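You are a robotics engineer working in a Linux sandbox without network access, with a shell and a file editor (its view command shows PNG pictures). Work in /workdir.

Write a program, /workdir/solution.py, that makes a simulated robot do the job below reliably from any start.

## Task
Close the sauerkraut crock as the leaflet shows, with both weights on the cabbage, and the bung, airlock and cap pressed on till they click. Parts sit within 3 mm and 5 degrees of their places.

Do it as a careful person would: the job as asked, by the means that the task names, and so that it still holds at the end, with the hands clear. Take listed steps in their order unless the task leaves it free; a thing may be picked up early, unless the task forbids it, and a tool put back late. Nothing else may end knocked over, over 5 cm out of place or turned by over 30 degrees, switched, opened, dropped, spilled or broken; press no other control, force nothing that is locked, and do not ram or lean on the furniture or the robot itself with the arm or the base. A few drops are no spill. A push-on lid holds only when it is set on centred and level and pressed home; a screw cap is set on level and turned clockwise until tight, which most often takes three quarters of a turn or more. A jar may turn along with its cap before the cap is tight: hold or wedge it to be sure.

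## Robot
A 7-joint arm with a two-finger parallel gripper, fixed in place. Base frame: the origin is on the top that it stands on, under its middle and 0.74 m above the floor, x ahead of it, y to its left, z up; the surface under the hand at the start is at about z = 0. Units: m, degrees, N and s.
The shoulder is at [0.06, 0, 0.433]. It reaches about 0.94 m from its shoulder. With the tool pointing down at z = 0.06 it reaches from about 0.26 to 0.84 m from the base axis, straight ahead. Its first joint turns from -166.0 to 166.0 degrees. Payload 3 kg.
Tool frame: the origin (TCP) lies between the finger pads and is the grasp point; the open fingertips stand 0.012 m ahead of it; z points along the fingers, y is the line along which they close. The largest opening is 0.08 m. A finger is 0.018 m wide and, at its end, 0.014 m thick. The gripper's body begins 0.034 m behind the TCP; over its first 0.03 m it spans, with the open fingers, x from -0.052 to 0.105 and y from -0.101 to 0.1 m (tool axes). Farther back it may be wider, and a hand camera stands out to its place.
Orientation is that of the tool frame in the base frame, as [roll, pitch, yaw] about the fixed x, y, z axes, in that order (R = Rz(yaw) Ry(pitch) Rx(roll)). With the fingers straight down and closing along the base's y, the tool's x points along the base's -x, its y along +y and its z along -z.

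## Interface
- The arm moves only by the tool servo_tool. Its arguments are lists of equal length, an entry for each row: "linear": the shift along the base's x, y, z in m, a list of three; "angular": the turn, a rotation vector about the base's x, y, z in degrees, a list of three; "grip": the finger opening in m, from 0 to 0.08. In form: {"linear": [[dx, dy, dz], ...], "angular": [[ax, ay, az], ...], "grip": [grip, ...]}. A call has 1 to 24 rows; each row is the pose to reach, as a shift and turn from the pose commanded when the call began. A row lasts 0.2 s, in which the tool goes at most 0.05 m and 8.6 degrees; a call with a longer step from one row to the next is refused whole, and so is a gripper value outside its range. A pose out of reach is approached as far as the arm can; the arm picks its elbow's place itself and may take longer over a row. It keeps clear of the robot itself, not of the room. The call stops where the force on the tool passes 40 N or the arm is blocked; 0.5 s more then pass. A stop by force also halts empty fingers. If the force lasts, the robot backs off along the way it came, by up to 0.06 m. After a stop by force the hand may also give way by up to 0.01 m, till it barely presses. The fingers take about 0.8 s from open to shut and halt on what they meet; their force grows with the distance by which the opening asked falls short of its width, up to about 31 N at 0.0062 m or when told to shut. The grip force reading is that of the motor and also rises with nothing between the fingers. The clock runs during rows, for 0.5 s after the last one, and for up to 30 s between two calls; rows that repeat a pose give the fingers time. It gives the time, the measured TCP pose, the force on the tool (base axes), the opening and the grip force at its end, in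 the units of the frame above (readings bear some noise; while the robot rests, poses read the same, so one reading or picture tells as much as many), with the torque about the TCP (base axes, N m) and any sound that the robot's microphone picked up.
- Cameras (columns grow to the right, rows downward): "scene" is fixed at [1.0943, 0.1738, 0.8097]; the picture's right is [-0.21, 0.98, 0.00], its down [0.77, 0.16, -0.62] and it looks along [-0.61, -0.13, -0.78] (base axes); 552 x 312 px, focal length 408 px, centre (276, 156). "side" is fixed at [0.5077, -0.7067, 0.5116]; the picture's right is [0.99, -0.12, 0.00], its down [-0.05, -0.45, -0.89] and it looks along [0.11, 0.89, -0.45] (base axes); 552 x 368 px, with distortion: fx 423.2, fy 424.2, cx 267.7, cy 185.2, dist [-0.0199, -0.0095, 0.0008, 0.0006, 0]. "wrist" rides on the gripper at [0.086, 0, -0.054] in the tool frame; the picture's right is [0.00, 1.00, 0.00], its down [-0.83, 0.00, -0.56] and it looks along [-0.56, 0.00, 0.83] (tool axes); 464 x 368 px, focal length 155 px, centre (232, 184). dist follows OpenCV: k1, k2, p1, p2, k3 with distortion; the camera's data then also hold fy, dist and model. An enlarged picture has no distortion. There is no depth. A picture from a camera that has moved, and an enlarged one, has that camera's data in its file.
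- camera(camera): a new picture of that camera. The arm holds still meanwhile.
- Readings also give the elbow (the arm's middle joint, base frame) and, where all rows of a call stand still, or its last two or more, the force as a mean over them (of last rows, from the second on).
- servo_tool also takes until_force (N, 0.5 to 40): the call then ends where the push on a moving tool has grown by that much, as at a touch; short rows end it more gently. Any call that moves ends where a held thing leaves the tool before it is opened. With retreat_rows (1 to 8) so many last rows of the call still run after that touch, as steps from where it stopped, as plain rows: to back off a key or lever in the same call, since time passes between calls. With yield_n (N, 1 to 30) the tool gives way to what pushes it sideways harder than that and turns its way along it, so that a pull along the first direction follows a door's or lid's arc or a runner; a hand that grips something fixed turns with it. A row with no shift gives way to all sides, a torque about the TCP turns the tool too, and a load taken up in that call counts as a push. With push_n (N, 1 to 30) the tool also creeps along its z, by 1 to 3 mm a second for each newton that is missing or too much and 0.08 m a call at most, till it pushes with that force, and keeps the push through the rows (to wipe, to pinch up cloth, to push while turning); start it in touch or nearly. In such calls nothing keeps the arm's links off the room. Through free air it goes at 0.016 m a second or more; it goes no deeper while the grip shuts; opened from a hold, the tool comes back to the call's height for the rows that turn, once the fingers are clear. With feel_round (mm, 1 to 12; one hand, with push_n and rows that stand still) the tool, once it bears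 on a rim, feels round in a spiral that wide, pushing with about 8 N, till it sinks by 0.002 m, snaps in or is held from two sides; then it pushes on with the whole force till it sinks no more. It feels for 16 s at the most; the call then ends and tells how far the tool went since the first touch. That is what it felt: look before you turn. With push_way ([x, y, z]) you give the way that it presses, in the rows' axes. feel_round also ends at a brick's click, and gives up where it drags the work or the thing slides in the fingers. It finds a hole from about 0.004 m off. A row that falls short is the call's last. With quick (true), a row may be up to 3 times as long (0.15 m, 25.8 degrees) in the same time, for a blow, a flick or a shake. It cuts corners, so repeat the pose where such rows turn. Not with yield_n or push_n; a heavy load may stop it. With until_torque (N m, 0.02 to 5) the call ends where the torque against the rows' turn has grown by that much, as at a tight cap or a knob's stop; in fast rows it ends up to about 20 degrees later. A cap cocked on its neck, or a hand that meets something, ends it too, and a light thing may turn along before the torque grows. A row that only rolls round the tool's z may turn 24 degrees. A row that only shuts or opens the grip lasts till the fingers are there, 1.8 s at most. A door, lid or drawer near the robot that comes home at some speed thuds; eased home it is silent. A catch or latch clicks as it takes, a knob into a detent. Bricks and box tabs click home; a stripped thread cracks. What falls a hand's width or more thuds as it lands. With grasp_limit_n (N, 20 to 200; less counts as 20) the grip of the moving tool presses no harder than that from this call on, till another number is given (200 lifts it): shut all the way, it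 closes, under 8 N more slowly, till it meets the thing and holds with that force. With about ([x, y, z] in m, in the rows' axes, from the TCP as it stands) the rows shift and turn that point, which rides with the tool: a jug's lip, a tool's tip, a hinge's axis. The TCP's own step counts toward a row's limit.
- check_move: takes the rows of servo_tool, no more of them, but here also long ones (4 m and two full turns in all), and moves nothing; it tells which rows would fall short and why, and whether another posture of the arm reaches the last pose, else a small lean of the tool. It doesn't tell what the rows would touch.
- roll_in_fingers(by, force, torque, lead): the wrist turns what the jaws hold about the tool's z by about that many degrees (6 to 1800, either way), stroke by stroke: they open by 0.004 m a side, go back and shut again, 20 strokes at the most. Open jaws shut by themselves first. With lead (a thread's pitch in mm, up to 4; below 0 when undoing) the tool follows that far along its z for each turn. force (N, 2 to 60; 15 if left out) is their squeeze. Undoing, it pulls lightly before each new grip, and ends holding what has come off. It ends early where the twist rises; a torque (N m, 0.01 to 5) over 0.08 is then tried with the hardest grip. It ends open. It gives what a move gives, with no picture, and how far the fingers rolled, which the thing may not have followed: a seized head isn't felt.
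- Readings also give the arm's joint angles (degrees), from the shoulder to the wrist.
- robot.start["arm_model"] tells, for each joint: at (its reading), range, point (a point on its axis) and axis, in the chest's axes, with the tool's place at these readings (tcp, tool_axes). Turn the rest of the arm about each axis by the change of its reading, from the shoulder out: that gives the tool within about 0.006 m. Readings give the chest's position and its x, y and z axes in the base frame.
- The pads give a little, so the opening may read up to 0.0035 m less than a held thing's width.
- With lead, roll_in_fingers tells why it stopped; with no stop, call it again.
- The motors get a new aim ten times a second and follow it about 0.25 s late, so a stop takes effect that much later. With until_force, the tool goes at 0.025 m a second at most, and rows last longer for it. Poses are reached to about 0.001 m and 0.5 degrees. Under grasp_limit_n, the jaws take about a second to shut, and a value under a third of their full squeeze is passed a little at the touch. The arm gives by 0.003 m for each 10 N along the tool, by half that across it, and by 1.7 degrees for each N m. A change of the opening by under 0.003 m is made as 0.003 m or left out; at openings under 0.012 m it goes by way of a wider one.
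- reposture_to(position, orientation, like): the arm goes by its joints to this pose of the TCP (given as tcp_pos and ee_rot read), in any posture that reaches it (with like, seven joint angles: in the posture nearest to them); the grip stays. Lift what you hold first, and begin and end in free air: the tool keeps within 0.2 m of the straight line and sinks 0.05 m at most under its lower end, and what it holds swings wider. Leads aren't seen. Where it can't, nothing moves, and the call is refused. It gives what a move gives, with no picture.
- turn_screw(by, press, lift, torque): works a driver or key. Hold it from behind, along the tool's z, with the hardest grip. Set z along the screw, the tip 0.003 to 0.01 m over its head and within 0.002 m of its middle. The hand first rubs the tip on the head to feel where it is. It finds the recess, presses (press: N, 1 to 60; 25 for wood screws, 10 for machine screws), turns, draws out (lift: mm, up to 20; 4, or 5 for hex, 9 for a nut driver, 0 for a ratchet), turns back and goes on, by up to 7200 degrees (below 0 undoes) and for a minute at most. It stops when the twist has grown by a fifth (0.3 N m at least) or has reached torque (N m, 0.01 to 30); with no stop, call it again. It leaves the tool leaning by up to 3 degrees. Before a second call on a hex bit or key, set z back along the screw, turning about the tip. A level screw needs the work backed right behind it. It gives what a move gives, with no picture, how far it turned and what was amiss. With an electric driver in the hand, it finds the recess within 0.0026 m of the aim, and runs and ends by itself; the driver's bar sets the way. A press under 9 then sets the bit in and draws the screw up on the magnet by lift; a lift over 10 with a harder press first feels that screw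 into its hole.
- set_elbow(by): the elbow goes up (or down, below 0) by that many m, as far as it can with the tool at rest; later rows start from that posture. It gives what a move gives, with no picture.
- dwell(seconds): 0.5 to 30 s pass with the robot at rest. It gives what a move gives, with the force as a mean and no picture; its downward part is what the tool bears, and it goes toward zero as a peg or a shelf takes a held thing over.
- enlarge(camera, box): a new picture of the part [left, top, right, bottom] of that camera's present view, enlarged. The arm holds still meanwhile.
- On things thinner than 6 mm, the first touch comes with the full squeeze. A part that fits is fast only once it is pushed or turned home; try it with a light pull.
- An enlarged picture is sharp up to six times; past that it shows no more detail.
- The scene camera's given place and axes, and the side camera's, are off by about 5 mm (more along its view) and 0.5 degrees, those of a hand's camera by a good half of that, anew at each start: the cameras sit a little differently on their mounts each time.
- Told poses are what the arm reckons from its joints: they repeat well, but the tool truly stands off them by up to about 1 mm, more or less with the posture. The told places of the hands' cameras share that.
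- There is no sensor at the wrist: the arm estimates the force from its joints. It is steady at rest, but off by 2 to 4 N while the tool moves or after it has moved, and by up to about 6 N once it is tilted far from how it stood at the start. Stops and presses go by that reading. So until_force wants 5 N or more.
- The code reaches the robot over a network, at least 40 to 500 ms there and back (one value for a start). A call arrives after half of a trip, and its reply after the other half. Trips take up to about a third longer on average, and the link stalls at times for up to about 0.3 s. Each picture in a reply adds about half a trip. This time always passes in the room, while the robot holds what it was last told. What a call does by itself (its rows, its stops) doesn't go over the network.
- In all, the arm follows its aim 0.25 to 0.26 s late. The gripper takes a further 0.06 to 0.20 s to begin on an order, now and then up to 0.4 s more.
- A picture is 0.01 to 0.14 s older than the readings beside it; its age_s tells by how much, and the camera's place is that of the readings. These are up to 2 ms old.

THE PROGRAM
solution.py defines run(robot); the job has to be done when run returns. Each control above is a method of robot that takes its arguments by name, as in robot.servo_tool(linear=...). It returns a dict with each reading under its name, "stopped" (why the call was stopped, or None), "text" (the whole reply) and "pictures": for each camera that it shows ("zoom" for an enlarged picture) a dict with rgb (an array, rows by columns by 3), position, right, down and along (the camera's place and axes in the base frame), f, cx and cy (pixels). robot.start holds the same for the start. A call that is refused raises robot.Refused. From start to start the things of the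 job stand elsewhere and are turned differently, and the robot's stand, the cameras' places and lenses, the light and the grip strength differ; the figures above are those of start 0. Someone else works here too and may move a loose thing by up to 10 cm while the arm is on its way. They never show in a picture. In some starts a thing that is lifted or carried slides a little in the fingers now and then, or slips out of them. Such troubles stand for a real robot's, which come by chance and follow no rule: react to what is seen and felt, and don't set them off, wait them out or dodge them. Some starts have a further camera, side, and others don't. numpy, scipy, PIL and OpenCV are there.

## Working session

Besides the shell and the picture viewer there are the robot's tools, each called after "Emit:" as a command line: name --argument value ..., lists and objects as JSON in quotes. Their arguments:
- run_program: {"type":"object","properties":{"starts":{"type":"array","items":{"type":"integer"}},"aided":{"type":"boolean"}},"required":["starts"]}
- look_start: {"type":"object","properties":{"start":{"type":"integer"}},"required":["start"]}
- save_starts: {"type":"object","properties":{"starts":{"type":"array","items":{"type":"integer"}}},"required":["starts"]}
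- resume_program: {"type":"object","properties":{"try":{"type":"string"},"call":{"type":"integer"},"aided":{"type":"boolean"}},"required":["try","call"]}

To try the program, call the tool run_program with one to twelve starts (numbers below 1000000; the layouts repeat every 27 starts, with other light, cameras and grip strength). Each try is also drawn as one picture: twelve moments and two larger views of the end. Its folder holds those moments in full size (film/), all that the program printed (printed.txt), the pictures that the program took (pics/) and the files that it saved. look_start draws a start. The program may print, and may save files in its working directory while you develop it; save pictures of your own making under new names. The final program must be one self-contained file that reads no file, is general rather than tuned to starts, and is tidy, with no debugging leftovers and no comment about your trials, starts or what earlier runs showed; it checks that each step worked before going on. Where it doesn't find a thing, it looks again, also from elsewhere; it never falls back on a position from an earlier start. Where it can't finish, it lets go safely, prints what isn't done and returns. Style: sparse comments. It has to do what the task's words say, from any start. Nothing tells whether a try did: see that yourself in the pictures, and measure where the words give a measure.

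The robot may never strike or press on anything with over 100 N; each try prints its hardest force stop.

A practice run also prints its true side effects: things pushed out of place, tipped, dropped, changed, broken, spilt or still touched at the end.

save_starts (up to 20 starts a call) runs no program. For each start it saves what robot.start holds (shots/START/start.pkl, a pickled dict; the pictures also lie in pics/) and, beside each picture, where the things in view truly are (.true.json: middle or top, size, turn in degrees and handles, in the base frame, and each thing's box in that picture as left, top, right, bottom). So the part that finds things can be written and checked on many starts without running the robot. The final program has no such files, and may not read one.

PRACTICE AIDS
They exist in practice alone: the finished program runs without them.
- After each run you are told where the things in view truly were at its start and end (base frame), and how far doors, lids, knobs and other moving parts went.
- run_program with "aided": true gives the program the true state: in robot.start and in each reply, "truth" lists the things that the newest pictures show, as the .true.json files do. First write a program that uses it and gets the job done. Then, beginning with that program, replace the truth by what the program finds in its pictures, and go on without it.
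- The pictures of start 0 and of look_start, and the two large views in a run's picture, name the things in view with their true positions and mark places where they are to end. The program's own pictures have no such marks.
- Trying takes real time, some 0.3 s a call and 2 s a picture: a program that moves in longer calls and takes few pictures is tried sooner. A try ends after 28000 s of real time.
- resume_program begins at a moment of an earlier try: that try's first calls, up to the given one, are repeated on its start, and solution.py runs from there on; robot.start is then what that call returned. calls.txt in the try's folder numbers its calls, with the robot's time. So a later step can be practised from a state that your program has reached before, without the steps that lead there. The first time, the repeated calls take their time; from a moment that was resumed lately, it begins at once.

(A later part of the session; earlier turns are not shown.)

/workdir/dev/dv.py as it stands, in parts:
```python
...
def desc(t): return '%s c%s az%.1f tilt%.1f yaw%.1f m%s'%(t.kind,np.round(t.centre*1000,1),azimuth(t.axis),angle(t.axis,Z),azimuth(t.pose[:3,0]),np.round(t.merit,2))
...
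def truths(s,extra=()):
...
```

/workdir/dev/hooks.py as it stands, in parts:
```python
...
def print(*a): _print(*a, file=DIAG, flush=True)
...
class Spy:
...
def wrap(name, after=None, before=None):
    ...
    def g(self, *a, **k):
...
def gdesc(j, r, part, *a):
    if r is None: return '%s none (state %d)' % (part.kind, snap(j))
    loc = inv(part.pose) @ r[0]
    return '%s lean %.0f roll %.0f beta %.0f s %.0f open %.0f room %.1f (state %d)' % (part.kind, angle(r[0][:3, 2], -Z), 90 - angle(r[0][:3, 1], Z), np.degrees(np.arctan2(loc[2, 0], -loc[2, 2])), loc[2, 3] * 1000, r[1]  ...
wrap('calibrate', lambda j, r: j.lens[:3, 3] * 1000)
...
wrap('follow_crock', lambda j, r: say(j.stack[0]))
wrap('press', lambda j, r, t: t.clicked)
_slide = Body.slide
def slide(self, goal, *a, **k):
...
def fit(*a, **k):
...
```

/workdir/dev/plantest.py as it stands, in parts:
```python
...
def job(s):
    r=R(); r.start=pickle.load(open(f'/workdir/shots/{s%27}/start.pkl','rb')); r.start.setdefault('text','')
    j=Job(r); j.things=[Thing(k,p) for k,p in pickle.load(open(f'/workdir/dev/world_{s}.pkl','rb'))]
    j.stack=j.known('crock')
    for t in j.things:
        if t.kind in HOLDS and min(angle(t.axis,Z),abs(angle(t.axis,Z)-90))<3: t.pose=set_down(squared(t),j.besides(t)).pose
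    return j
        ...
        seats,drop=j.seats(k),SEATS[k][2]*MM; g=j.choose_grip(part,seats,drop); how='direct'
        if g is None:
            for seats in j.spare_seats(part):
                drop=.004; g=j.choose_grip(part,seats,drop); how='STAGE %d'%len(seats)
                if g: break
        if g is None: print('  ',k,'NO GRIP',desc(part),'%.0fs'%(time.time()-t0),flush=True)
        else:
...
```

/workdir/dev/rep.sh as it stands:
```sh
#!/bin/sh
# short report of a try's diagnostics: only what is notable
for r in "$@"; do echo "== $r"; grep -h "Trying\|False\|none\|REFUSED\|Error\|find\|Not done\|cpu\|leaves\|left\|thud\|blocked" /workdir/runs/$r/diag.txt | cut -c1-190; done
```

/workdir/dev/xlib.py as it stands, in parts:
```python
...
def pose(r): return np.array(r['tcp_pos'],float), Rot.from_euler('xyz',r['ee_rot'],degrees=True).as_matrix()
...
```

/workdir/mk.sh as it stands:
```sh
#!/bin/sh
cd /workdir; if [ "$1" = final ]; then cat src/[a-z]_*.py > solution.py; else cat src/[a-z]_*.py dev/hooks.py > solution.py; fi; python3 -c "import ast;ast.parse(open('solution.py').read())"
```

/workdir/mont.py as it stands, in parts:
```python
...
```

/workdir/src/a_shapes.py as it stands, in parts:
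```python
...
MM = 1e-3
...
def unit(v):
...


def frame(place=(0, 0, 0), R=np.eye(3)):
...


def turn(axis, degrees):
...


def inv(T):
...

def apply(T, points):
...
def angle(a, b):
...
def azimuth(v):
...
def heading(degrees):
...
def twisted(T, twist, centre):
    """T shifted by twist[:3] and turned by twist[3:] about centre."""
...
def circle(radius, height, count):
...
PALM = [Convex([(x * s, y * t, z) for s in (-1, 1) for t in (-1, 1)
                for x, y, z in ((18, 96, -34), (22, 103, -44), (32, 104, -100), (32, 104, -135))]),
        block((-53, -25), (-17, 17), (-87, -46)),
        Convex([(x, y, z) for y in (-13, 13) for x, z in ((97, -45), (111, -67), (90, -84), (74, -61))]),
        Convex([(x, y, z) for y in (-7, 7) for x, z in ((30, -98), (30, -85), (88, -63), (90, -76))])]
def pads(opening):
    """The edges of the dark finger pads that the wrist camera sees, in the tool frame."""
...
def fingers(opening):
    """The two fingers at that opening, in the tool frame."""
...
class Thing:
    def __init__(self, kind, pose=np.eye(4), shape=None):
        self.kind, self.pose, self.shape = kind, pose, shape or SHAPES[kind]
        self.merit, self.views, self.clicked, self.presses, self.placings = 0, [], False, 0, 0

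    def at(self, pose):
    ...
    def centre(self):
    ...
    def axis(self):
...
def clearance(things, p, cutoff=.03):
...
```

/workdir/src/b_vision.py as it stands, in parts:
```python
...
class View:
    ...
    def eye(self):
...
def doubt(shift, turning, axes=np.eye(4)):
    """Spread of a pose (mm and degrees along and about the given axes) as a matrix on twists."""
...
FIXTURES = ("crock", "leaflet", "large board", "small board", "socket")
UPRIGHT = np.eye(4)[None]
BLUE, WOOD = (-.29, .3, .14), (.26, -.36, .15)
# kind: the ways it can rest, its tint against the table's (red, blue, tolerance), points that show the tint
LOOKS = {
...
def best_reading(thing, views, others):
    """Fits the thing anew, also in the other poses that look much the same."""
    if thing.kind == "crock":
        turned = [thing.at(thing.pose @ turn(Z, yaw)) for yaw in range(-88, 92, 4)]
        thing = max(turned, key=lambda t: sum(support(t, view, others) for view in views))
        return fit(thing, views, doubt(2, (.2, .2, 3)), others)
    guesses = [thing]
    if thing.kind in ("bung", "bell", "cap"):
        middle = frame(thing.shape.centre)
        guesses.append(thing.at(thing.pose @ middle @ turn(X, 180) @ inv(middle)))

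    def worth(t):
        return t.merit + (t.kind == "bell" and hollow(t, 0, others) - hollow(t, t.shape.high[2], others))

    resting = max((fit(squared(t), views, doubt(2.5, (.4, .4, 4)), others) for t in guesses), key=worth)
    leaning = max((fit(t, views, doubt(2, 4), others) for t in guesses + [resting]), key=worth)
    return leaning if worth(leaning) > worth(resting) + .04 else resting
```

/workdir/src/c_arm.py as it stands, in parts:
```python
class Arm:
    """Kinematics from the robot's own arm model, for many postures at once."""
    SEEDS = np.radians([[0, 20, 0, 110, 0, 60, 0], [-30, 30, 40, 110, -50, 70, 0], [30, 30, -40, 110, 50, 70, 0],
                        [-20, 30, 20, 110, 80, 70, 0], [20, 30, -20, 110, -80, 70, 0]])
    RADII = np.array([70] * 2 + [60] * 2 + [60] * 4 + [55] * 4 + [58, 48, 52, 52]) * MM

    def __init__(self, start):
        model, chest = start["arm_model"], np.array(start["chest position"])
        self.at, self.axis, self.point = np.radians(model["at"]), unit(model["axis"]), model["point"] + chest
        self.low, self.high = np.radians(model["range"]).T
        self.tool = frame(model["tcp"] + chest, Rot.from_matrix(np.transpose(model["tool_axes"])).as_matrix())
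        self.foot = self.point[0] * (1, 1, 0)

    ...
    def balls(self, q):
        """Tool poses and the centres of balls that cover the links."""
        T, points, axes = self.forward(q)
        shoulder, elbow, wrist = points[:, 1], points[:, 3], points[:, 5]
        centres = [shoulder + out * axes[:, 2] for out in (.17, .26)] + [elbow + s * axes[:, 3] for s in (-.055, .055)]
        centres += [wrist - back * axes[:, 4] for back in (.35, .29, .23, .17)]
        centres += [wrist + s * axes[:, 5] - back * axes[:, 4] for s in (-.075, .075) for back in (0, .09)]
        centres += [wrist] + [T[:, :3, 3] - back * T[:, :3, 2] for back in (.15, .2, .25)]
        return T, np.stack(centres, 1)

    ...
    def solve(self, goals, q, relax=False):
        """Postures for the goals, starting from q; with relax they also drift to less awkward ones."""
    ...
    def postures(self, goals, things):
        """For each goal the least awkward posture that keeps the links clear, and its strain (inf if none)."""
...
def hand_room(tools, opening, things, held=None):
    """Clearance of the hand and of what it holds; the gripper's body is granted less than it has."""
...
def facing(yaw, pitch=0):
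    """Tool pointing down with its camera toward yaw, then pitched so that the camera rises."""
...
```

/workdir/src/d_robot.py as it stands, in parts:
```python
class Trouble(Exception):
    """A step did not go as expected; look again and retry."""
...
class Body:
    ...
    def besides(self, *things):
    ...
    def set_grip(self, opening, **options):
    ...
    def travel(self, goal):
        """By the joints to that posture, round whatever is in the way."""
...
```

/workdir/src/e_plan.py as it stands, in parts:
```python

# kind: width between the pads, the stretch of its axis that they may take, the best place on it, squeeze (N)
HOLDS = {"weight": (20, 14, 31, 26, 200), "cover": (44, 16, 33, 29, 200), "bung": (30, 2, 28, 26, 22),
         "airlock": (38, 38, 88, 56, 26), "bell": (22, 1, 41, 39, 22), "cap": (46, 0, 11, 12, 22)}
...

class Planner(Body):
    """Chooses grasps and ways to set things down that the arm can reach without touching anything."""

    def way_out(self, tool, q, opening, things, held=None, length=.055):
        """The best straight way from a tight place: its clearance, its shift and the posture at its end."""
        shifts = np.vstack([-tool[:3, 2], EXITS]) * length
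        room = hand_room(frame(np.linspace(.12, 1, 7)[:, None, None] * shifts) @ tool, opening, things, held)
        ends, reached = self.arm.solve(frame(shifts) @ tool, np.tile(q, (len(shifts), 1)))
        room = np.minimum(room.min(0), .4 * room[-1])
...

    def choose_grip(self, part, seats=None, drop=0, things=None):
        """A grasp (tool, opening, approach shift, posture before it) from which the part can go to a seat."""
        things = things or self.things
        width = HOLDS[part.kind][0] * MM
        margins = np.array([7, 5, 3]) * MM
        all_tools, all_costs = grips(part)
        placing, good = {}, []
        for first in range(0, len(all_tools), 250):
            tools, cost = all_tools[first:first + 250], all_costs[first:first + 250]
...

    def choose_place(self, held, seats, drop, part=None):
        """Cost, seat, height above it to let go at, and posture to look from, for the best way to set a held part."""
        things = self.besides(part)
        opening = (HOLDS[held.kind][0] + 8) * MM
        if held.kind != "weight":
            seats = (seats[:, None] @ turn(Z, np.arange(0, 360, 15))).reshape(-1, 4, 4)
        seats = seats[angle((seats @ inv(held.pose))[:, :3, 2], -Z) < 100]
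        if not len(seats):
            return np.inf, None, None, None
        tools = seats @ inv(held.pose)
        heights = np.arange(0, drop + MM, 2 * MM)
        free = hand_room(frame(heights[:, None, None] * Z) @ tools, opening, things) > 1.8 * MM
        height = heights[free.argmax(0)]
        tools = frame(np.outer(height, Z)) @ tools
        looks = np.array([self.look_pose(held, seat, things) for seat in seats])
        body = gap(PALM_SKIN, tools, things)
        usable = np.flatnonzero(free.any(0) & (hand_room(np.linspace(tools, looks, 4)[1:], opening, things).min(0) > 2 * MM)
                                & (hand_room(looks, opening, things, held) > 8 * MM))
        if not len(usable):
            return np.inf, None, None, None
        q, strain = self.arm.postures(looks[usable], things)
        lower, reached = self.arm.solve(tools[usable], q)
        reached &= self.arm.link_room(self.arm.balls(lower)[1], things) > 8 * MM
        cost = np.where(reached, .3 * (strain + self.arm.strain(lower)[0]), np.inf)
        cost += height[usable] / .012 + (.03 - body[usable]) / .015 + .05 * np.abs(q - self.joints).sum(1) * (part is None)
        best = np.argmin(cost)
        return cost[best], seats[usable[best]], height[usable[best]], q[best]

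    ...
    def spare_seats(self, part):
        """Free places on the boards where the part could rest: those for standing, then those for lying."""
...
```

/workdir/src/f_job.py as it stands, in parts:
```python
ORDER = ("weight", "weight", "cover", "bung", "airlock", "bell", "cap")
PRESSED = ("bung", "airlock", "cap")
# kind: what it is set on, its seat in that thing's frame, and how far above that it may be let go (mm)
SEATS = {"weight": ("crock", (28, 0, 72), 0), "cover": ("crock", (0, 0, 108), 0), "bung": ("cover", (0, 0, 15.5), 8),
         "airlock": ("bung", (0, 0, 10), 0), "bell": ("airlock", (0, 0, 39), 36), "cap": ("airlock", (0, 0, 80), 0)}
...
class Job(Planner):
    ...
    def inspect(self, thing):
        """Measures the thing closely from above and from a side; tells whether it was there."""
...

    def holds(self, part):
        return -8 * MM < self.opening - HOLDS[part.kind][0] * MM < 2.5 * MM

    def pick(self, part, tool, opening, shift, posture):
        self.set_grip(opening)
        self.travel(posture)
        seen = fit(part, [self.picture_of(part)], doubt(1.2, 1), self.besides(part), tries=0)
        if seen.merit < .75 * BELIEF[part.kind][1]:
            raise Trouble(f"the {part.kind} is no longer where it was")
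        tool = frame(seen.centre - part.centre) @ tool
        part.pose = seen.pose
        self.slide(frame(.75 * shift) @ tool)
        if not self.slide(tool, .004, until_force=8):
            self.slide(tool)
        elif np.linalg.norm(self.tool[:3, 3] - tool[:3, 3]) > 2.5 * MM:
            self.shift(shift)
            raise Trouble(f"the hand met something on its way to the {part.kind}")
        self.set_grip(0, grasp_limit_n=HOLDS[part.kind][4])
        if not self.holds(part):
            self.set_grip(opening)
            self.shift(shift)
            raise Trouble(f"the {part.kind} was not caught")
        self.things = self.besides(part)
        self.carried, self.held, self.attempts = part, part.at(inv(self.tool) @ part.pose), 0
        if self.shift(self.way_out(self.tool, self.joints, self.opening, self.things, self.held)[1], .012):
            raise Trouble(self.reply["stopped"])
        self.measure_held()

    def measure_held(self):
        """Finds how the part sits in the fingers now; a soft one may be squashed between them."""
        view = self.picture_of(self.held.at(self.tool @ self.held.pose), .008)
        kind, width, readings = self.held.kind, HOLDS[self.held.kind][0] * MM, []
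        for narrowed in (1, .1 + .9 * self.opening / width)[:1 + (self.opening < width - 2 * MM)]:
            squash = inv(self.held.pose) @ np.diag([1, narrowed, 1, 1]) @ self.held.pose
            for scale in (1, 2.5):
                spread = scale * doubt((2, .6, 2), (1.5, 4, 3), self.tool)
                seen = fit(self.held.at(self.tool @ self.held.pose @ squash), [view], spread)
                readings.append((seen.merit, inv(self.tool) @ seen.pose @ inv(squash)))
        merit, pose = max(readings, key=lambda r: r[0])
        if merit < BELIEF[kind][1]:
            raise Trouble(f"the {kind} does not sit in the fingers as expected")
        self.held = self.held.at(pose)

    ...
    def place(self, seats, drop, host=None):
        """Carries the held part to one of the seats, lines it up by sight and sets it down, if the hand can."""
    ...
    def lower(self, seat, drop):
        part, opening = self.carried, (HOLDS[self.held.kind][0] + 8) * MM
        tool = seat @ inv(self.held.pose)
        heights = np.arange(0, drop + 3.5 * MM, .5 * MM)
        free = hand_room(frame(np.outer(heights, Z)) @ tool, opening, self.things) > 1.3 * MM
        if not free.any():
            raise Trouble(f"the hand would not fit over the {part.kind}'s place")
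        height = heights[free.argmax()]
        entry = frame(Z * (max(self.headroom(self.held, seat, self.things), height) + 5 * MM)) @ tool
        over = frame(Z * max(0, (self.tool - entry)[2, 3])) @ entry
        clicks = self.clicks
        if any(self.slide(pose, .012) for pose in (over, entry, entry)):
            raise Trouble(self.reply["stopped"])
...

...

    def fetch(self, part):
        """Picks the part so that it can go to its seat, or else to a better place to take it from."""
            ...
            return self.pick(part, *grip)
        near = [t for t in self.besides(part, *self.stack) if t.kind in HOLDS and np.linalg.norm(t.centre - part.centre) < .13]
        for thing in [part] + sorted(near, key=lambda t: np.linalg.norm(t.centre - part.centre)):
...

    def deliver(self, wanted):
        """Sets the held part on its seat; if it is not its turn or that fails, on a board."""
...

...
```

View /workdir/pics/m.png

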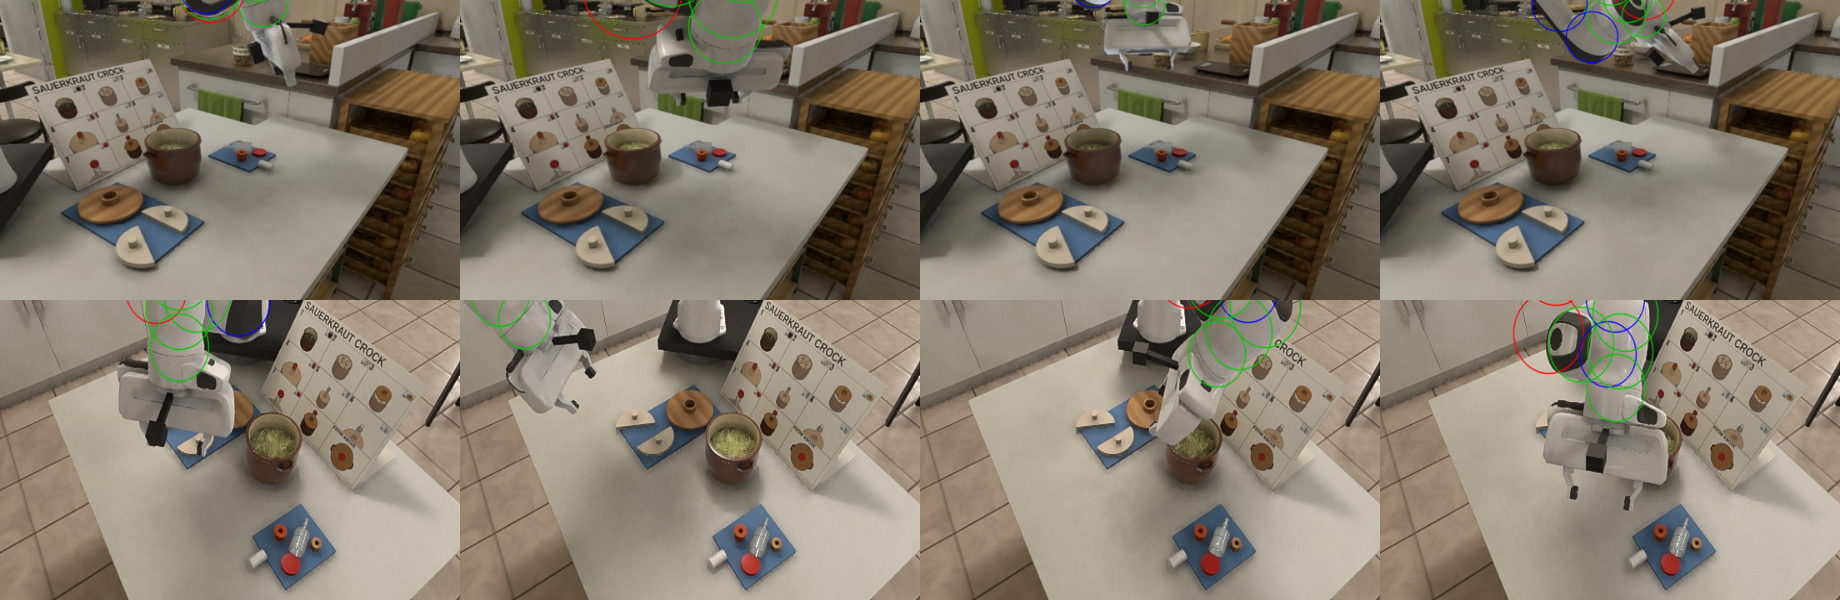

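```bash
cd /workdir && python3 - <<'E'
s=open('src/c_arm.py').read()
s=s.replace("RADII = np.array([70] * 2 + [60] * 2 + [60] * 4 + [55] * 4 + [58, 48, 52, 52]) * MM","RADII = np.array([70] * 2 + [60] * 6 + [55] * 3 + [60, 48, 52, 52]) * MM")
s=s.replace('''        centres += [wrist + s * axes[:, 5] - back * axes[:, 4] for s in (-.075, .075) for back in (0, .09)]
''','''        centres += [wrist + .075 * axes[:, 5] - back * axes[:, 4] for back in (0, .07, .14)]
''')
open('src/c_arm.py','w').write(s)

s=open('src/e_plan.py').read()
a=s.index('# kind: width'); b=s.index('class Planner')
s=s[:a]+'''# kind: its handles, each a width, the stretch of the axis that the pads may take and the best place on it (mm)
HANDLES = {"weight": [(20, 14, 31, 26)], "cover": [(44, 16, 33, 29)], "bung": [(30, 2, 28, 26)],
           "airlock": [(38, 38, 88, 56), (9.6, 1, 18, 9)], "bell": [(23, 1, 41, 39)], "cap": [(46, 0, 11, 12)]}
EXITS = np.vstack([Z, unit(circle(.5, 1, 8)[0])])


def thickness(held):
    """The width of the handle that lies between the pads."""
    along = inv(held.pose)[2, 3] / MM
    return min(HANDLES[held.kind], key=lambda h: abs(along - np.clip(along, h[1], h[2])))[0] * MM


def grips(part, handle):
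    """Tool poses that would hold the part by that handle, with a cost, cheapest first."""
    width, low, high, best = np.array(handle) * MM
    lies = abs(part.axis[2]) < .7
    spin, pitch = np.mgrid[0:360:5 if lies else 15, -175:181:5].reshape(2, -1)
    spin = spin + azimuth(part.pose[2, :2]) * lies
    steep = angle((part.pose @ facing(spin, pitch))[:, :3, 2], -Z) < 56
    spin, pitch = spin[steep], pitch[steep]
    index, height, back = np.array(list(itertools.product(
        range(len(spin)), np.linspace(low + 4 * MM, high + 5 * MM, 10), np.arange(0, 11, 2.5) * MM))).T
    spin, pitch = spin[index.astype(int)], pitch[index.astype(int)]
    local = frame(np.outer(height, Z)) @ facing(spin, pitch) @ frame(np.outer(back, -Z))
    tools = part.pose @ local
    x, _, z = np.moveaxis(apply(inv(local), np.outer(np.arange(low, high, MM), Z)), -1, 0) / MM
    contact = np.clip(np.minimum(8.5 - np.abs(x), np.minimum(z + 7, 11.3 - z)) / 3, 0, 1).sum(1)
    cost = (np.abs(pitch - 70 * lies) / 25 + angle(tools[:, :3, 2], -Z) / 60 + 3 * np.abs(tools[:, 2, 1])
            + (back / .006) ** 2 + 2 * np.abs(height - best) / (high - low) + np.maximum(0, 9 - contact) / 3)
    corners = np.vstack([solid.corners for solid in PALM + fingers(width + 6 * MM)])
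    above = (tools[:, 2, :3] @ corners.T).min(1) + tools[:, 2, 3] > MM
    order = np.argsort(cost)
    order = order[((contact > 4.5) & above & ((back == 0) | (np.abs(local[:, 2, 2]) < .9)))[order]]
    return tools[order], cost[order]


'''+s[b:]
a=s.index('    def choose_grip('); b=s.index('    def choose_place(')
s=s[:a]+'''    def reachable_grips(self, part):
        """Batch by batch, the grasps with room for hand and arm: cost, tool pose, opening and posture of each."""
        margins = np.array([7, 5, 3]) * MM
        for handle in HANDLES[part.kind]:
            width, (all_tools, all_costs), waiting = handle[0] * MM, grips(part, handle), np.zeros(0, int)
            for first in range(0, len(all_tools), 300):
                roomy = hand_room(all_tools[first:first + 300], width + 2 * margins[-1], self.things) > MM
                waiting = np.r_[waiting, first + np.flatnonzero(roomy)]
                if not len(waiting) or (len(waiting) < 120 and first + 300 < len(all_tools)):
                    continue
                tools, cost, waiting = all_tools[waiting], all_costs[waiting], waiting[:0]
                rooms = np.array([hand_room(tools, width + 2 * margin, self.things) for margin in margins])
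                margin = margins[(rooms.clip(max=4 * MM) + .1 * margins[:, None]).argmax(0)]
                q, strain = self.arm.postures(tools, self.things)
                cost += .5 * strain + np.maximum(0, 4 - rooms.max(0) / MM) / 3 + (margins[0] - margin) / .004
                order = np.argsort(cost)[:np.isfinite(cost).sum()]
                yield zip(cost[order], tools[order], width + 2 * margin[order], q[order])

    def choose_grip(self, part, seats, drop):
        """A grasp (tool, opening, approach shift, posture before it) from which the part can go to a seat."""
        placing, good, budget = {}, [], 150
        for batch in self.reachable_grips(part):
            for cost, tool, opening, q in batch:
                held = part.at(inv(tool) @ part.pose)
                key = tuple((held.pose[:3, 0 if part.kind == "weight" else 2:] / (.03, .03, .03, 4 * MM)[
                    0 if part.kind == "weight" else 2:]).round().ravel())
                if key not in placing:
                    placing[key] = self.choose_place(held, seats, drop, part)[0]
                if np.isfinite(placing[key]):
                    budget -= 1
                    way_in, shift, before = self.way_out(tool, q, opening, self.things)
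                    if way_in > MM and self.way_out(tool, q, thickness(held), self.besides(part), held)[0] > -MM:
                        good.append((cost + placing[key], tool, opening, shift, before))
                if len(good) == 10 or not budget:
                    break
            if good or not budget:
                break
        return min(good, key=lambda g: g[0])[1:] if good else None

'''+s[b:]
s=s.replace("opening = (HOLDS[held.kind][0] + 8) * MM","opening = thickness(held) + 8 * MM")
s=s.replace('''                key = tuple((held.pose[:3, 0 if part.kind == "weight" else 2:] / (.03, .03, .03, 4 * MM)[
                    0 if part.kind == "weight" else 2:]).round().ravel())
''','''                key = tuple((held.pose[:3] * (30 * (part.kind == "weight"), 0, 30, 300)).round().ravel())
''')
s+='''
    def choose_push(self, part):
        """A stroke with a fingertip (tool, opening, approach shift, posture, stroke) that brings the part into the open."""
        others, rng = self.besides(part), np.random.default_rng(part.pushes)
        tall = [t for t in others if t.kind in ("crock", "leaflet", "stand")]

        def openness(p):
            reach = np.linalg.norm((p - self.arm.foot)[..., :2], axis=-1)
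            return clearance(tall, p * (1, 1, 0) + .06 * Z, .09) - np.maximum(0, np.abs(reach - .5) - .22)

        strokes = .045 * heading(np.arange(0, 360, 15))
        swept = part.corners + MM * Z + np.linspace(.2, 1, 5)[:, None, None, None] * strokes[:, None]
        gain = openness(part.centre + strokes) - openness(part.centre)
        gain -= 5 * np.maximum(0, -clearance(others, swept).min((0, 2)) - MM)
        for stroke in strokes[np.argsort(-gain)[:12]]:
            for opening in (0, .08):
                count, way = 1500, unit(stroke)
                tools = turn(Z, rng.uniform(0, 360, count)) @ turn(Y, rng.uniform(0, 50, count)) @ facing(rng.uniform(0, 360, count))
                tips = np.outer(rng.choice((-1, 1), count), Y) * (opening > 0) * .047 + .009 * Z
                behind = ((part.centre - part.corners) @ way).max() + rng.uniform(.008, .022, count)
                places = part.centre - np.outer(behind, way) + np.outer(rng.uniform(-4, 3, count) * MM, Z)
                tools[:, :3, 3] = places - np.einsum("nij,nj->ni", tools[:, :3, :3], tips)
                tools = tools[hand_room(tools, opening, self.things) > 1.5 * MM][:200]
                length = stroke + .012 * way
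                path = frame(np.linspace(.25, 1, 4)[:, None, None] * length) @ tools
                tools = tools[hand_room(path, opening, others).min(0) > 1.5 * MM] if len(tools) else tools
                if not len(tools):
                    continue
                q, strain = self.arm.postures(tools, self.things)
                cost = np.where(self.arm.solve(frame(length) @ tools, q)[1], strain, np.inf)
                cost += angle(tools[:, :3, 2], -Z) / 30
                for i in np.argsort(cost)[:min(8, np.isfinite(cost).sum())]:
                    room, shift, before = self.way_out(tools[i], q[i], opening, self.things)
                    if room > MM:
                        return tools[i], opening, shift, before, length
        return None
'''
open('src/e_plan.py','w').write(s)

s=open('src/a_shapes.py').read()
s=s.replace("self.merit, self.views, self.clicked, self.presses, self.placings = 0, [], False, 0, 0","self.merit, self.views, self.clicked = 0, [], False\n        self.presses = self.placings = self.pushes = 0")
open('src/a_shapes.py','w').write(s)

s=open('src/f_job.py').read()
s=s.replace('''    def holds(self, part):
        return -8 * MM < self.opening - HOLDS[part.kind][0] * MM < 2.5 * MM
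''','''    def holds(self, held):
        return .6 * thickness(held) < self.opening < thickness(held) + 2.5 * MM
''')
s=s.replace("grasp_limit_n=HOLDS[part.kind][4])\n        if not self.holds(part):","grasp_limit_n=SQUEEZE[part.kind])\n        if not self.holds(part.at(inv(self.tool) @ part.pose)):")
s=s.replace("HOLDS[self.held.kind][0] * MM, []","thickness(self.held), []")
s=s.replace("(HOLDS[self.held.kind][0] + 8) * MM","thickness(self.held) + 8 * MM")
s=s.replace("t.kind in HOLDS","t.kind in ORDER")
s=s.replace('PRESSED = ("bung", "airlock", "cap")\n','PRESSED = ("bung", "airlock", "cap")\nSQUEEZE = {"weight": 200, "cover": 200, "bung": 22, "airlock": 26, "bell": 22, "cap": 22}\n')
open('src/f_job.py','w').write(s)
s=open('dev/plantest.py').read()
s=s.replace("t.kind in HOLDS and min(","t.kind in ORDER and t.kind!='cap' and min(")
s=s.replace("if g is None: print('  ',k,'NO GRIP',desc(part),'%.0fs'%(time.time()-t0),flush=True)","""if g is None:
            print('  ',k,'NO GRIP',desc(part),'%.0fs'%(time.time()-t0),flush=True); p=j.choose_push(part)
            print('      push',p and ('lean %.0f open %.0f'%(angle(p[0][:3,2],-Z),p[1]*1000),p[4]*1000),'%.0fs'%(time.time()-t0),flush=True)""")
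open('dev/plantest.py','w').write(s)
E
grep -n HOLDS src/*.py; cd dev; export OMP_NUM_THREADS=1; (timeout 550 python3 plantest.py 1 19 11 15 13 4 > /tmp/p0.txt 2>&1 &) ; timeout 550 python3 plantest.py 10 7 12 17 9 27 > /tmp/p1.txt 2>&1; cat /tmp/p0.txt /tmp/p1.txt
```

```text
== start 1
   cap NO GRIP cap c[428.5 704.6   5.3] az-106.6 tilt0.5 yaw-0.0 m0 4s
      push None 14s
== start 19
   cap NO GRIP cap c[404.6 735.    5.6] az129.2 tilt0.8 yaw0.0 m0 3s
      push None 11s
== start 10
   airlock direct lean 25 roll 25 beta 85 s 60 open 44 room 1.5 | place cost 0.6 drop 0 r 0.84  6s
== start 7
   cap NO GRIP cap c[214.9 597.5   5. ] az-118.7 tilt0.4 yaw-0.0 m0 9s
      push None 29s
== start 12
== start 17
   bung    direct lean 30 roll 5 beta 60 s 30 open 44 room 1.2 | place cost 1.6 drop 4 r 0.60  7s
== start 9
   bell    STAGE 8 lean 40 roll -0 beta 130 s 2 open 37 room 1.9 | place cost 0.9 drop 2 r 0.41  9s
== start 27
```

```bash
cd /workdir/dev; sleep 120; cat /tmp/p0.txt | tail -n +7; python3 - <<'E'
from dv import *
for s in range(20):
    T=dict(truths(s)); print(s,*['%s %s t%d'%(k,np.round(np.array(T[k]['centre'])*1000).astype(int),T[k]['tilt']) for k in ('cap','bung','bell','airlock') if k in T],[t['tilt'] for k,t in truths(s) if k in('weight','cover')])
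E
```

```text
== start 11
   bung    STAGE 8 lean 7 roll 5 beta 90 s 24 open 44 room 2.8 | place cost 0.0 drop 0 r 0.73  105s
== start 15
   bung    direct lean 25 roll 0 beta 65 s 25 open 44 room 3.0 | place cost 2.3 drop 8 r 0.68  11s
== start 13
== start 4
   cap NO GRIP cap c[228.5 120.6   5.4] az15.5 tilt0.5 yaw-0.0 m0 20s
      push None 32s
0 cap [738 254  14] t0 bung [677 221  22] t0 bell [741 173  11] t90 airlock [672 274  27] t90 [0, 0, 0]
1 cap [430 707  12] t16 bung [355 614  22] t0 bell [289 621  29] t0 airlock [275 688  27] t90 [7, 0, 0]
2 cap [355 677  14] t0 bung [389 600  22] t0 bell [336 590  29] t0 airlock [280 764  19] t90 [0, 0, 0]
3 cap [679 233  14] t0 bung [643 163  22] t0 bell [543 277  11] t90 airlock [536 149  19] t90 [0, 0, 0]
4 cap [225 124  11] t13 bung [260 230  22] t0 bell [308 205  29] t0 airlock [406 125  19] t90 [0, 0, 0]
5 cap [434 600  11] t15 bung [366 628  22] t0 bell [291 610  29] t0 airlock [289 716  27] t90 [8, 0, 0]
6 cap [265 138  14] t0 bung [260 230  22] t0 bell [314 211  29] t0 airlock [414 214  19] t90 [0, 0, 0]
7 cap [216 593  11] t13 bung [292 696  22] t0 bell [325 552  11] t90 airlock [143 691  19] t90 [0, 0, 0]
8 cap [385 720  14] t0 bung [371 600  22] t0 bell [310 620  29] t0 airlock [294 659  27] t90 [6, 0, 0]
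9 cap [267 128  14] t0 bung [235 262  22] t0 bell [347 294  11] t90 airlock [434 178  19] t90 [0, 0, 0]
10 cap [391 723  14] t0 bung [328 654  22] t0 bell [336 597  29] t0 airlock [307 803  19] t90 [7, 0, 0]
11 cap [364 616  14] t0 bung [459 611  14] t86 bell [452 693  11] t90 airlock [279 707  26] t90 [5, 0, 0]
12 cap [793 221  12] t17 bung [718 154  22] t0 bell [681 214  29] t0 airlock [766 423  19] t90 [8, 0, 0]
13 cap [416 697  14] t0 bung [325 616  22] t0 bell [345 752  11] t90 airlock [270 666  27] t90 [0, 0, 0]
14 cap [399 709  14] t0 bung [367 650  22] t0 bell [310 620  29] t0 airlock [327 720  27] t90 [0, 0, 0]
15 cap [357 688  14] t0 bung [399 590  15] t86 bell [301 560  11] t90 airlock [295 674  27] t90 [0, 0, 0]
16 cap [402 651  14] t0 bung [422 575  22] t0 bell [336 510  11] t90 airlock [233 755  19] t90 [6, 0, 0]
17 cap [711 250  14] t0 bung [550 348  14] t86 bell [587 290  29] t0 airlock [661 362  27] t90 [0, 0, 0]
18 cap [411 680  12] t16 bung [390 570  22] t0 bell [330 562  29] t0 airlock [276 575  27] t90 [0, 0, 0]
19 cap [403 734  11] t15 bung [351 588  22] t0 bell [287 631  29] t0 airlock [471 616  19] t90 [0, 0, 0]
```

```bash
cd /workdir && python3 - <<'E'
s=open('src/b_vision.py').read()
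s=s.replace('''    leaning = max((fit(t, views, doubt(2, 4), others) for t in guesses + [resting]), key=worth)
''','''    guesses += [resting.at(twisted(resting.pose, np.r_[3 * MM * Z, way * LEAN[thing.kind]], resting.centre))
                for way in (circle(1, 0, 6)[0] if thing.kind in LEAN else [])]
    leaning = max((fit(t, views, doubt(2.5, 5), others) for t in guesses + [resting]), key=worth)
''')
s=s.replace('''UPRIGHT = np.eye(4)[None]
''','''UPRIGHT = np.eye(4)[None]
LEAN = {"cap": .26, "weight": .12, "cover": .08}  # tilt (rad) of a part that rests on a board's edge
''')
open('src/b_vision.py','w').write(s)
s=open('src/f_job.py').read()
a=s.index('    def fetch('); b=s.index('    def deliver(')
s=s[:a]+'''    def push(self, part, tool, opening, shift, posture, stroke):
        part.pushes += 1
        self.set_grip(opening)
        self.travel(posture)
        before = part.centre
        if not self.slide(tool, .004, until_force=8):
            self.shift(stroke, .004, until_force=10)
            part.pose = frame(unit(stroke) * max(0, unit(stroke) @ (self.tool - tool)[:3, 3] - .012)) @ part.pose
            self.shift(-.1 * stroke)
        self.shift(self.way_out(self.tool, self.joints, opening, self.besides(part))[1], .012)

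    def fetch(self, part):
        """Picks the part so that it can go to its seat; else moves it, or a neighbour in its way, to a better place."""
        grip = self.choose_grip(part, self.seats(part.kind), SEATS[part.kind][2] * MM)
        if grip:
            return self.pick(part, *grip)
        near = [t for t in self.besides(part, *self.stack) if t.kind in ORDER and np.linalg.norm(t.centre - part.centre) < .1]
        for thing in [part] + sorted(near, key=lambda t: np.linalg.norm(t.centre - part.centre)):
            for seats in self.spare_seats(thing) if thing is part or self.inspect(thing) else ():
                grip = self.choose_grip(thing, seats, 4 * MM)
                if grip:
                    return self.pick(thing, *grip)
        stroke = part.centre[2] < .06 and self.choose_push(part)
        if not stroke:
            raise Trouble(f"the {part.kind} cannot be grasped")
        self.push(part, *stroke)

'''+s[b:]
s=s.replace("        before = part.centre\n        if not self.slide(tool, .004, until_force=8):\n            self.shift(stroke","        if not self.slide(tool, .004, until_force=8):\n            self.shift(stroke")
open('src/f_job.py','w').write(s)
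s=open('dev/hooks.py').read()
s=s.replace("wrap('press',","wrap('push', lambda j, r, t, *a: a[-1] * 1000)\nwrap('press',",1) if "wrap('push'" not in s else s
s=s.replace("loc[2, 3] * 1000, r[1] * 1000,","loc[2, 3] * 1000, 1000 * np.hypot(*loc[:2, 3]), r[1] * 1000,").replace("s %.0f open %.0f room %.1f (state","s %.0f off %.0f open %.0f room %.1f (state")
open('dev/hooks.py','w').write(s)
E
./mk.sh
```

```text
(no output)
```

Emit:
run_program --starts '[1,7,10,11,15,4]' --aided true

```text
start 1: the program ran to its end; ended at 1071 s after 503 calls; force stops 0; side effects: none; picture: runs/012_start1/film.png
truly, at the start (base frame, m): sauerkraut crock middle [0.321, 0.458, 0.058], turned 97.0 degrees; half moon weight middle [0.426, 0.147, 0.021], turned 110.0 degrees; half moon weight middle [0.41, 0.296, 0.024], turned 90.0 degrees; wooden crock cover middle [0.262, 0.25, 0.025], turned 90.0 degrees; airlock bell middle [0.289, 0.621, 0.029], turned 85.0 degrees; rubber bung middle [0.355, 0.614, 0.022], turned 169.0 degrees; clear airlock middle [0.275, 0.688, 0.027], turned 6.0 degrees; airlock dust cap middle [0.43, 0.707, 0.012], turned 66.0 degrees; crock leaflet middle [0.037, 0.464, 0.133], turned 84.0 degrees; airlock board middle [0.348, 0.655, 0.014], turned 89.0 degrees; crock lid board middle [0.33, 0.25, 0.004], turned 90.0 degrees
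truly, at the end (base frame, m): sauerkraut crock middle [0.321, 0.458, 0.058], turned 97.0 degrees; half moon weight middle [0.324, 0.426, 0.088], turned -85.0 degrees; half moon weight middle [0.317, 0.491, 0.088], turned 97.0 degrees; wooden crock cover middle [0.32, 0.458, 0.125], turned 67.0 degrees; airlock bell middle [0.297, 0.634, 0.029], turned 85.0 degrees; rubber bung middle [0.32, 0.458, 0.137], turned 157.0 degrees; clear airlock middle [0.285, 0.701, 0.026], turned 5.0 degrees; airlock dust cap middle [0.505, 0.695, 0.006], turned 59.0 degrees

start 7: the program ran to its end; ended at 761 s after 440 calls; force stops 0; side effects: kraut lock is still touched; picture: runs/012_start7/film.png
truly, at the start (base frame, m): sauerkraut crock middle [0.239, 0.455, 0.058], turned 91.0 degrees; half moon weight middle [0.424, 0.182, 0.024], turned -56.0 degrees; half moon weight middle [0.36, 0.296, 0.024], turned 90.0 degrees; wooden crock cover middle [0.212, 0.25, 0.025], turned 90.0 degrees; airlock bell middle [0.325, 0.552, 0.011], turned -2.0 degrees; rubber bung middle [0.292, 0.696, 0.022], turned -153.0 degrees; clear airlock middle [0.143, 0.691, 0.019], turned -3.0 degrees; airlock dust cap middle [0.216, 0.593, 0.011], turned 66.0 degrees; crock lid board middle [0.28, 0.25, 0.004], turned 90.0 degrees; airlock board middle [0.3, 0.655, 0.014], turned 90.0 degrees; crock leaflet middle [0.014, 0.545, 0.133], turned 91.0 degrees
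truly, at the end (base frame, m): sauerkraut crock middle [0.239, 0.455, 0.058], turned 91.0 degrees; half moon weight middle [0.24, 0.425, 0.088], turned -90.0 degrees; half moon weight middle [0.24, 0.488, 0.088], turned 91.0 degrees; wooden crock cover middle [0.239, 0.456, 0.125], turned 31.0 degrees; airlock bell middle [0.325, 0.552, 0.011], turned -2.0 degrees; rubber bung middle [0.239, 0.456, 0.137], turned -138.0 degrees; clear airlock middle [0.264, 0.5, 0.514], turned 162.0 degrees; airlock dust cap middle [0.216, 0.593, 0.011], turned 66.0 degrees

start 10: the program ran to its end; ended at 633 s after 319 calls; force stops 0; side effects: none; picture: runs/012_start10/film.png
truly, at the start (base frame, m): sauerkraut crock middle [0.35, 0.461, 0.058], turned 87.0 degrees; half moon weight middle [0.448, 0.142, 0.021], turned -143.0 degrees; half moon weight middle [0.41, 0.296, 0.024], turned 90.0 degrees; wooden crock cover middle [0.262, 0.25, 0.025], turned 90.0 degrees; airlock bell middle [0.336, 0.597, 0.029], turned -41.0 degrees; rubber bung middle [0.328, 0.654, 0.022], turned -62.0 degrees; clear airlock middle [0.307, 0.803, 0.019], turned -105.0 degrees; airlock dust cap middle [0.391, 0.723, 0.014], turned 163.0 degrees; crock leaflet middle [0.042, 0.505, 0.133], turned 90.0 degrees; crock lid board middle [0.33, 0.25, 0.004], turned 90.0 degrees
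truly, at the end (base frame, m): sauerkraut crock middle [0.35, 0.461, 0.058], turned 87.0 degrees; half moon weight middle [0.348, 0.429, 0.088], turned -93.0 degrees; half moon weight middle [0.352, 0.493, 0.088], turned 87.0 degrees; wooden crock cover middle [0.35, 0.461, 0.125], turned 117.0 degrees; airlock bell middle [0.351, 0.461, 0.193], turned -25.0 degrees; rubber bung middle [0.35, 0.461, 0.137], turned -64.0 degrees; clear airlock middle [0.35, 0.461, 0.177], turned -118.0 degrees; airlock dust cap middle [0.35, 0.461, 0.219], turned 160.0 degrees
truly, parts that move: kitchen scale tare button slides from 0 (shut) to 2 (open) mm: -0 at the start, -0 to -0 on the way, -0 at the end

start 11: the program ran to its end; ended at 667 s after 340 calls; force stops 0; side effects: none; picture: runs/012_start11/film.png
truly, at the start (base frame, m): sauerkraut crock middle [0.344, 0.453, 0.058], turned 95.0 degrees; half moon weight middle [0.465, 0.135, 0.021], turned 174.0 degrees; half moon weight middle [0.41, 0.296, 0.024], turned 90.0 degrees; wooden crock cover middle [0.262, 0.25, 0.025], turned 90.0 degrees; airlock bell middle [0.452, 0.693, 0.011], turned 94.0 degrees; rubber bung middle [0.459, 0.611, 0.014], turned 99.0 degrees; clear airlock middle [0.279, 0.707, 0.026], turned -27.0 degrees; airlock dust cap middle [0.364, 0.616, 0.014], turned -27.0 degrees; crock lid board middle [0.33, 0.25, 0.004], turned 90.0 degrees
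truly, at the end (base frame, m): sauerkraut crock middle [0.344, 0.453, 0.058], turned 95.0 degrees; half moon weight middle [0.347, 0.421, 0.088], turned -86.0 degrees; half moon weight middle [0.342, 0.485, 0.088], turned 94.0 degrees; wooden crock cover middle [0.344, 0.454, 0.125], turned 80.0 degrees; airlock bell middle [0.343, 0.455, 0.193], turned -32.0 degrees; rubber bung middle [0.344, 0.454, 0.137], turned 35.0 degrees; clear airlock middle [0.344, 0.454, 0.177], turned 110.0 degrees; airlock dust cap middle [0.344, 0.454, 0.219], turned -8.0 degrees

start 15: the program ran to its end; ended at 916 s after 491 calls; force stops 0; side effects: kraut lock is still touched; picture: runs/012_start15/film.png
truly, at the start (base frame, m): sauerkraut crock middle [0.298, 0.457, 0.058], turned 91.0 degrees; half moon weight middle [0.415, 0.192, 0.024], turned -76.0 degrees; half moon weight middle [0.36, 0.296, 0.024], turned 90.0 degrees; wooden crock cover middle [0.212, 0.25, 0.025], turned 90.0 degrees; airlock bell middle [0.301, 0.56, 0.011], turned -4.0 degrees; rubber bung middle [0.399, 0.59, 0.015], turned -122.0 degrees; clear airlock middle [0.295, 0.674, 0.027], turned -27.0 degrees; airlock dust cap middle [0.357, 0.688, 0.014], turned -25.0 degrees; crock lid board middle [0.28, 0.25, 0.004], turned 90.0 degrees
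truly, at the end (base frame, m): sauerkraut crock middle [0.298, 0.457, 0.058], turned 91.0 degrees; half moon weight middle [0.298, 0.426, 0.088], turned -90.0 degrees; half moon weight middle [0.299, 0.49, 0.088], turned 90.0 degrees; wooden crock cover middle [0.299, 0.458, 0.125], turned 19.0 degrees; airlock bell middle [0.301, 0.56, 0.011], turned -4.0 degrees; rubber bung middle [0.299, 0.458, 0.137], turned 55.0 degrees; clear airlock middle [0.29, 0.506, 0.508], turned 49.0 degrees; airlock dust cap middle [0.357, 0.688, 0.014], turned -25.0 degrees

start 4: the program ran to its end; ended at 683 s after 361 calls; force stops 0; side effects: none; picture: runs/012_start4/film.png
truly, at the start (base frame, m): sauerkraut crock middle [0.301, 0.401, 0.058], turned -95.0 degrees; half moon weight middle [0.24, 0.646, 0.024], turned 90.0 degrees; half moon weight middle [0.211, 0.547, 0.024], turned 86.0 degrees; wooden crock cover middle [0.388, 0.6, 0.025], turned -90.0 degrees; airlock bell middle [0.308, 0.205, 0.029], turned -46.0 degrees; rubber bung middle [0.26, 0.23, 0.022], turned -90.0 degrees; clear airlock middle [0.406, 0.125, 0.019], turned -33.0 degrees; airlock dust cap middle [0.225, 0.124, 0.011], turned -68.0 degrees; crock lid board middle [0.32, 0.6, 0.004], turned -90.0 degrees; crock leaflet middle [0.608, 0.423, 0.133], turned -85.0 degrees; airlock board middle [0.3, 0.195, 0.014], turned -90.0 degrees
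truly, at the end (base frame, m): sauerkraut crock middle [0.301, 0.401, 0.058], turned -95.0 degrees; half moon weight middle [0.299, 0.37, 0.088], turned -96.0 degrees; half moon weight middle [0.305, 0.433, 0.088], turned 84.0 degrees; wooden crock cover middle [0.303, 0.4, 0.125], turned -95.0 degrees; airlock bell middle [0.304, 0.401, 0.193], turned 10.0 degrees; rubber bung middle [0.303, 0.4, 0.137], turned -156.0 degrees; clear airlock middle [0.303, 0.4, 0.177], turned 7.0 degrees; airlock dust cap middle [0.303, 0.4, 0.219], turned 175.0 degrees
```

```bash
cd /workdir; dev/rep.sh $(cd runs; ls -d 012_*) | grep -v "correct bung False"
```

```text
== 012_start1
#16 p9 find ('cap',)
  #28 p15 inspect: False cap c[429.  704.7   6. ] az0 tilt0.7 m0.66 err[-76.    9.7   0. ] tilt0 [1s]
  #42 p21 find: cap c[503.9 695.4   6. ] az-0 tilt0.0 m0.68 err[-1.1  0.4  0. ] tilt0 [13s]
#42 p21 find ('bung',)
  #56 p27 find: bung c[354.6 613.6  22.7] az-0 tilt0.1 m0.89 err[-0.4 -0.4  0.7] tilt0 [10s]
#56 p27 find ('airlock',)
  #72 p34 find: airlock c[276.2 688.   27.6] az-87 tilt89.9 m0.70 err[-0.8 -0.   0.6] tilt90 [21s]
#72 p34 find ('bell',)
  #76 p36 inspect: False bell c[203.8 459.1  20.9] az-0 tilt1.4 m0.46 err[ -85.2 -161.9   -8.1] tilt0 [0s]
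  #81 p38 inspect: False bell c[496.9 450.6  12.3] az132 tilt90.2 m0.46 err[ 207.9 -170.4  -16.7] tilt0 [0s]
  #86 p39 inspect: False bell c[209.7 344.9  11.7] az-0 tilt90.0 m0.38 err[ -79.3 -276.1  -17.3] tilt0 [1s]
  #95 p42 inspect: False bell c[373.4 349.6  12. ] az0 tilt90.1 m0.40 err[  84.4 -271.4  -17. ] tilt0 [0s]
  #98 p43 inspect: False bell c[500.7 315.7  11.5] az-0 tilt89.6 m0.35 err[ 211.7 -305.3  -17.5] tilt0 [1s]
  #107 p46 find: bell c[289.3 621.8  29.2] az-0 tilt0.4 m0.83 err[0.3 0.8 0.2] tilt0 [24s]
Trying again: the hand met something on its way to the airlock.
Trying again: the hand met something on its way to the airlock.
Trying again: the hand met something on its way to the airlock.
Trying again: the hand met something on its way to the airlock.
Trying again: the hand met something on its way to the airlock.
Trying again: the hand met something on its way to the airlock.
Trying again: the hand met something on its way to the airlock.
Trying again: the hand met something on its way to the airlock.
Trying again: the hand met something on its way to the airlock.
Trying again: the hand met something on its way to the airlock.
Trying again: the hand met something on its way to the airlock.
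Trying again: the hand met something on its way to the airlock.
Trying again: the hand met something on its way to the airlock.
Trying again: the hand met something on its way to the airlock.
Trying again: the hand met something on its way to the airlock.
cpu 293 s
== 012_start10
cpu 164 s
== 012_start11
  #124 p38 inspect: False bung c[461.6 612.7  15.8] az-99 tilt88.4 m0.77 err[2.6 1.7 1.8] tilt86 [3s]
#124 p38 find ('bung', array([0.5, 0.6, 0. ]))
  #131 p41 find: bung c[459.3 611.3  15.2] az-5 tilt85.2 m0.86 err[0.3 0.3 1.2] tilt86 [5s]
cpu 177 s
== 012_start15
     #39 reposture_to z=194.2 F=[ 0.7  0.2 -0.7] the held thing left the tool; the commanded pose is now the measured one []
Trying again: the held thing left the tool; the commanded pose is now the measured one.
#43 p17 find ('weight', array([0.4, 0.3, 0.2]))
  #51 p20 find: weight c[403.  352.1  20.9] az90 tilt10.0 m0.69 err[ 2.   1.1 -0.1] tilt11 [12s]
     correct crock False [0. 0. 0.] m0.46
     correct cover False [0. 0. 0.] m0.31
Trying again: the bung is no longer where it was.
     correct cover False [0. 0. 0.] m0.30
Trying again: the bung is no longer where it was.
     correct cover False [0. 0. 0.] m0.35
Trying again: the bung is no longer where it was.
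     #281 servo_tool z=81.9 F=[ 0.2 -0.5 -0.2] stopped in row 5: the held thing left the tool; the commanded pose is now the measured one []
Trying again: stopped in row 5: the held thing left the tool; the commanded pose is now the measured one.
#288 p75 find ('airlock', array([0.4, 0.3, 0.1]))
  #296 p78 find: airlock c[282.3 316.5  27.8] az-136 tilt90.0 m0.75 err[1.3 0.5 0.8] tilt90 [8s]
     correct cover False [0. 0. 0.] m0.35
Trying again: the bung is no longer where it was.
     correct cover False [0. 0. 0.] m0.24
Trying again: the bung is no longer where it was.
     correct cover False [0. 0. 0.] m0.28
Trying again: the bung is no longer where it was.
     correct cover False [0. 0. 0.] m0.29
Trying again: the bung is no longer where it was.
     correct cover False [0. 0. 0.] m0.14
Trying again: the bung is no longer where it was.
     correct cover False [0. 0. 0.] m0.14
Trying again: the bung is no longer where it was.
     correct cover False [0. 0. 0.] m0.31
Trying again: the bung is no longer where it was.
     correct cover False [0. 0. 0.] m0.12
Trying again: the bung is no longer where it was.
     correct cover False [0. 0. 0.] m0.12
Trying again: the bung is no longer where it was.
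     correct cover False [0. 0. 0.] m0.27
Trying again: the bung is no longer where it was.
cpu 228 s
== 012_start4
Trying again: the bung is no longer where it was.
  #136 p41 inspect: False bung c[260.6 229.5  23.6] az0 tilt0.0 m0.82 err[12.6 49.5  1.6] tilt0 [1s]
#136 p41 find ('bung', array([0.3, 0.2, 0. ]))
  #144 p44 find: bung c[248.5 179.6  22.7] az0 tilt0.1 m0.87 err[ 0.5 -0.4  0.7] tilt0 [5s]
     correct cover False [0. 0. 0.] m0.43
Trying again: the bung is no longer where it was.
cpu 174 s
== 012_start7
     correct crock False [0. 0. 0.] m0.48
     correct cover False [0. 0. 0.] m0.25
Trying again: the bung is no longer where it was.
     correct cover False [0. 0. 0.] m0.39
Trying again: the bung is no longer where it was.
     correct cover False [0. 0. 0.] m0.39
Trying again: the bung is no longer where it was.
     correct cover False [0. 0. 0.] m0.37
Trying again: the bung is no longer where it was.
     correct cover False [0. 0. 0.] m0.08
Trying again: the bung is no longer where it was.
     correct cover False [0. 0. 0.] m0.09
Trying again: the bung is no longer where it was.
     correct cover False [0. 0. 0.] m0.04
Trying again: the bung is no longer where it was.
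     correct cover False [0. 0. 0.] m0.04
Trying again: the bung is no longer where it was.
     correct cover False [0. 0. 0.] m0.03
Trying again: the bung is no longer where it was.
     correct cover False [0. 0. 0.] m0.03
Trying again: the bung is no longer where it was.
     correct cover False [0. 0. 0.] m0.05
Trying again: the bung is no longer where it was.
     correct cover False [0. 0. 0.] m0.02
Trying again: the bung is no longer where it was.
     correct cover False [0. 0. 0.] m0.07
Trying again: the bung is no longer where it was.
     correct cover False [0. 0. 0.] m0.06
Trying again: the bung is no longer where it was.
     correct cover False [0. 0. 0.] m0.07
Trying again: the bung is no longer where it was.
cpu 201 s
```

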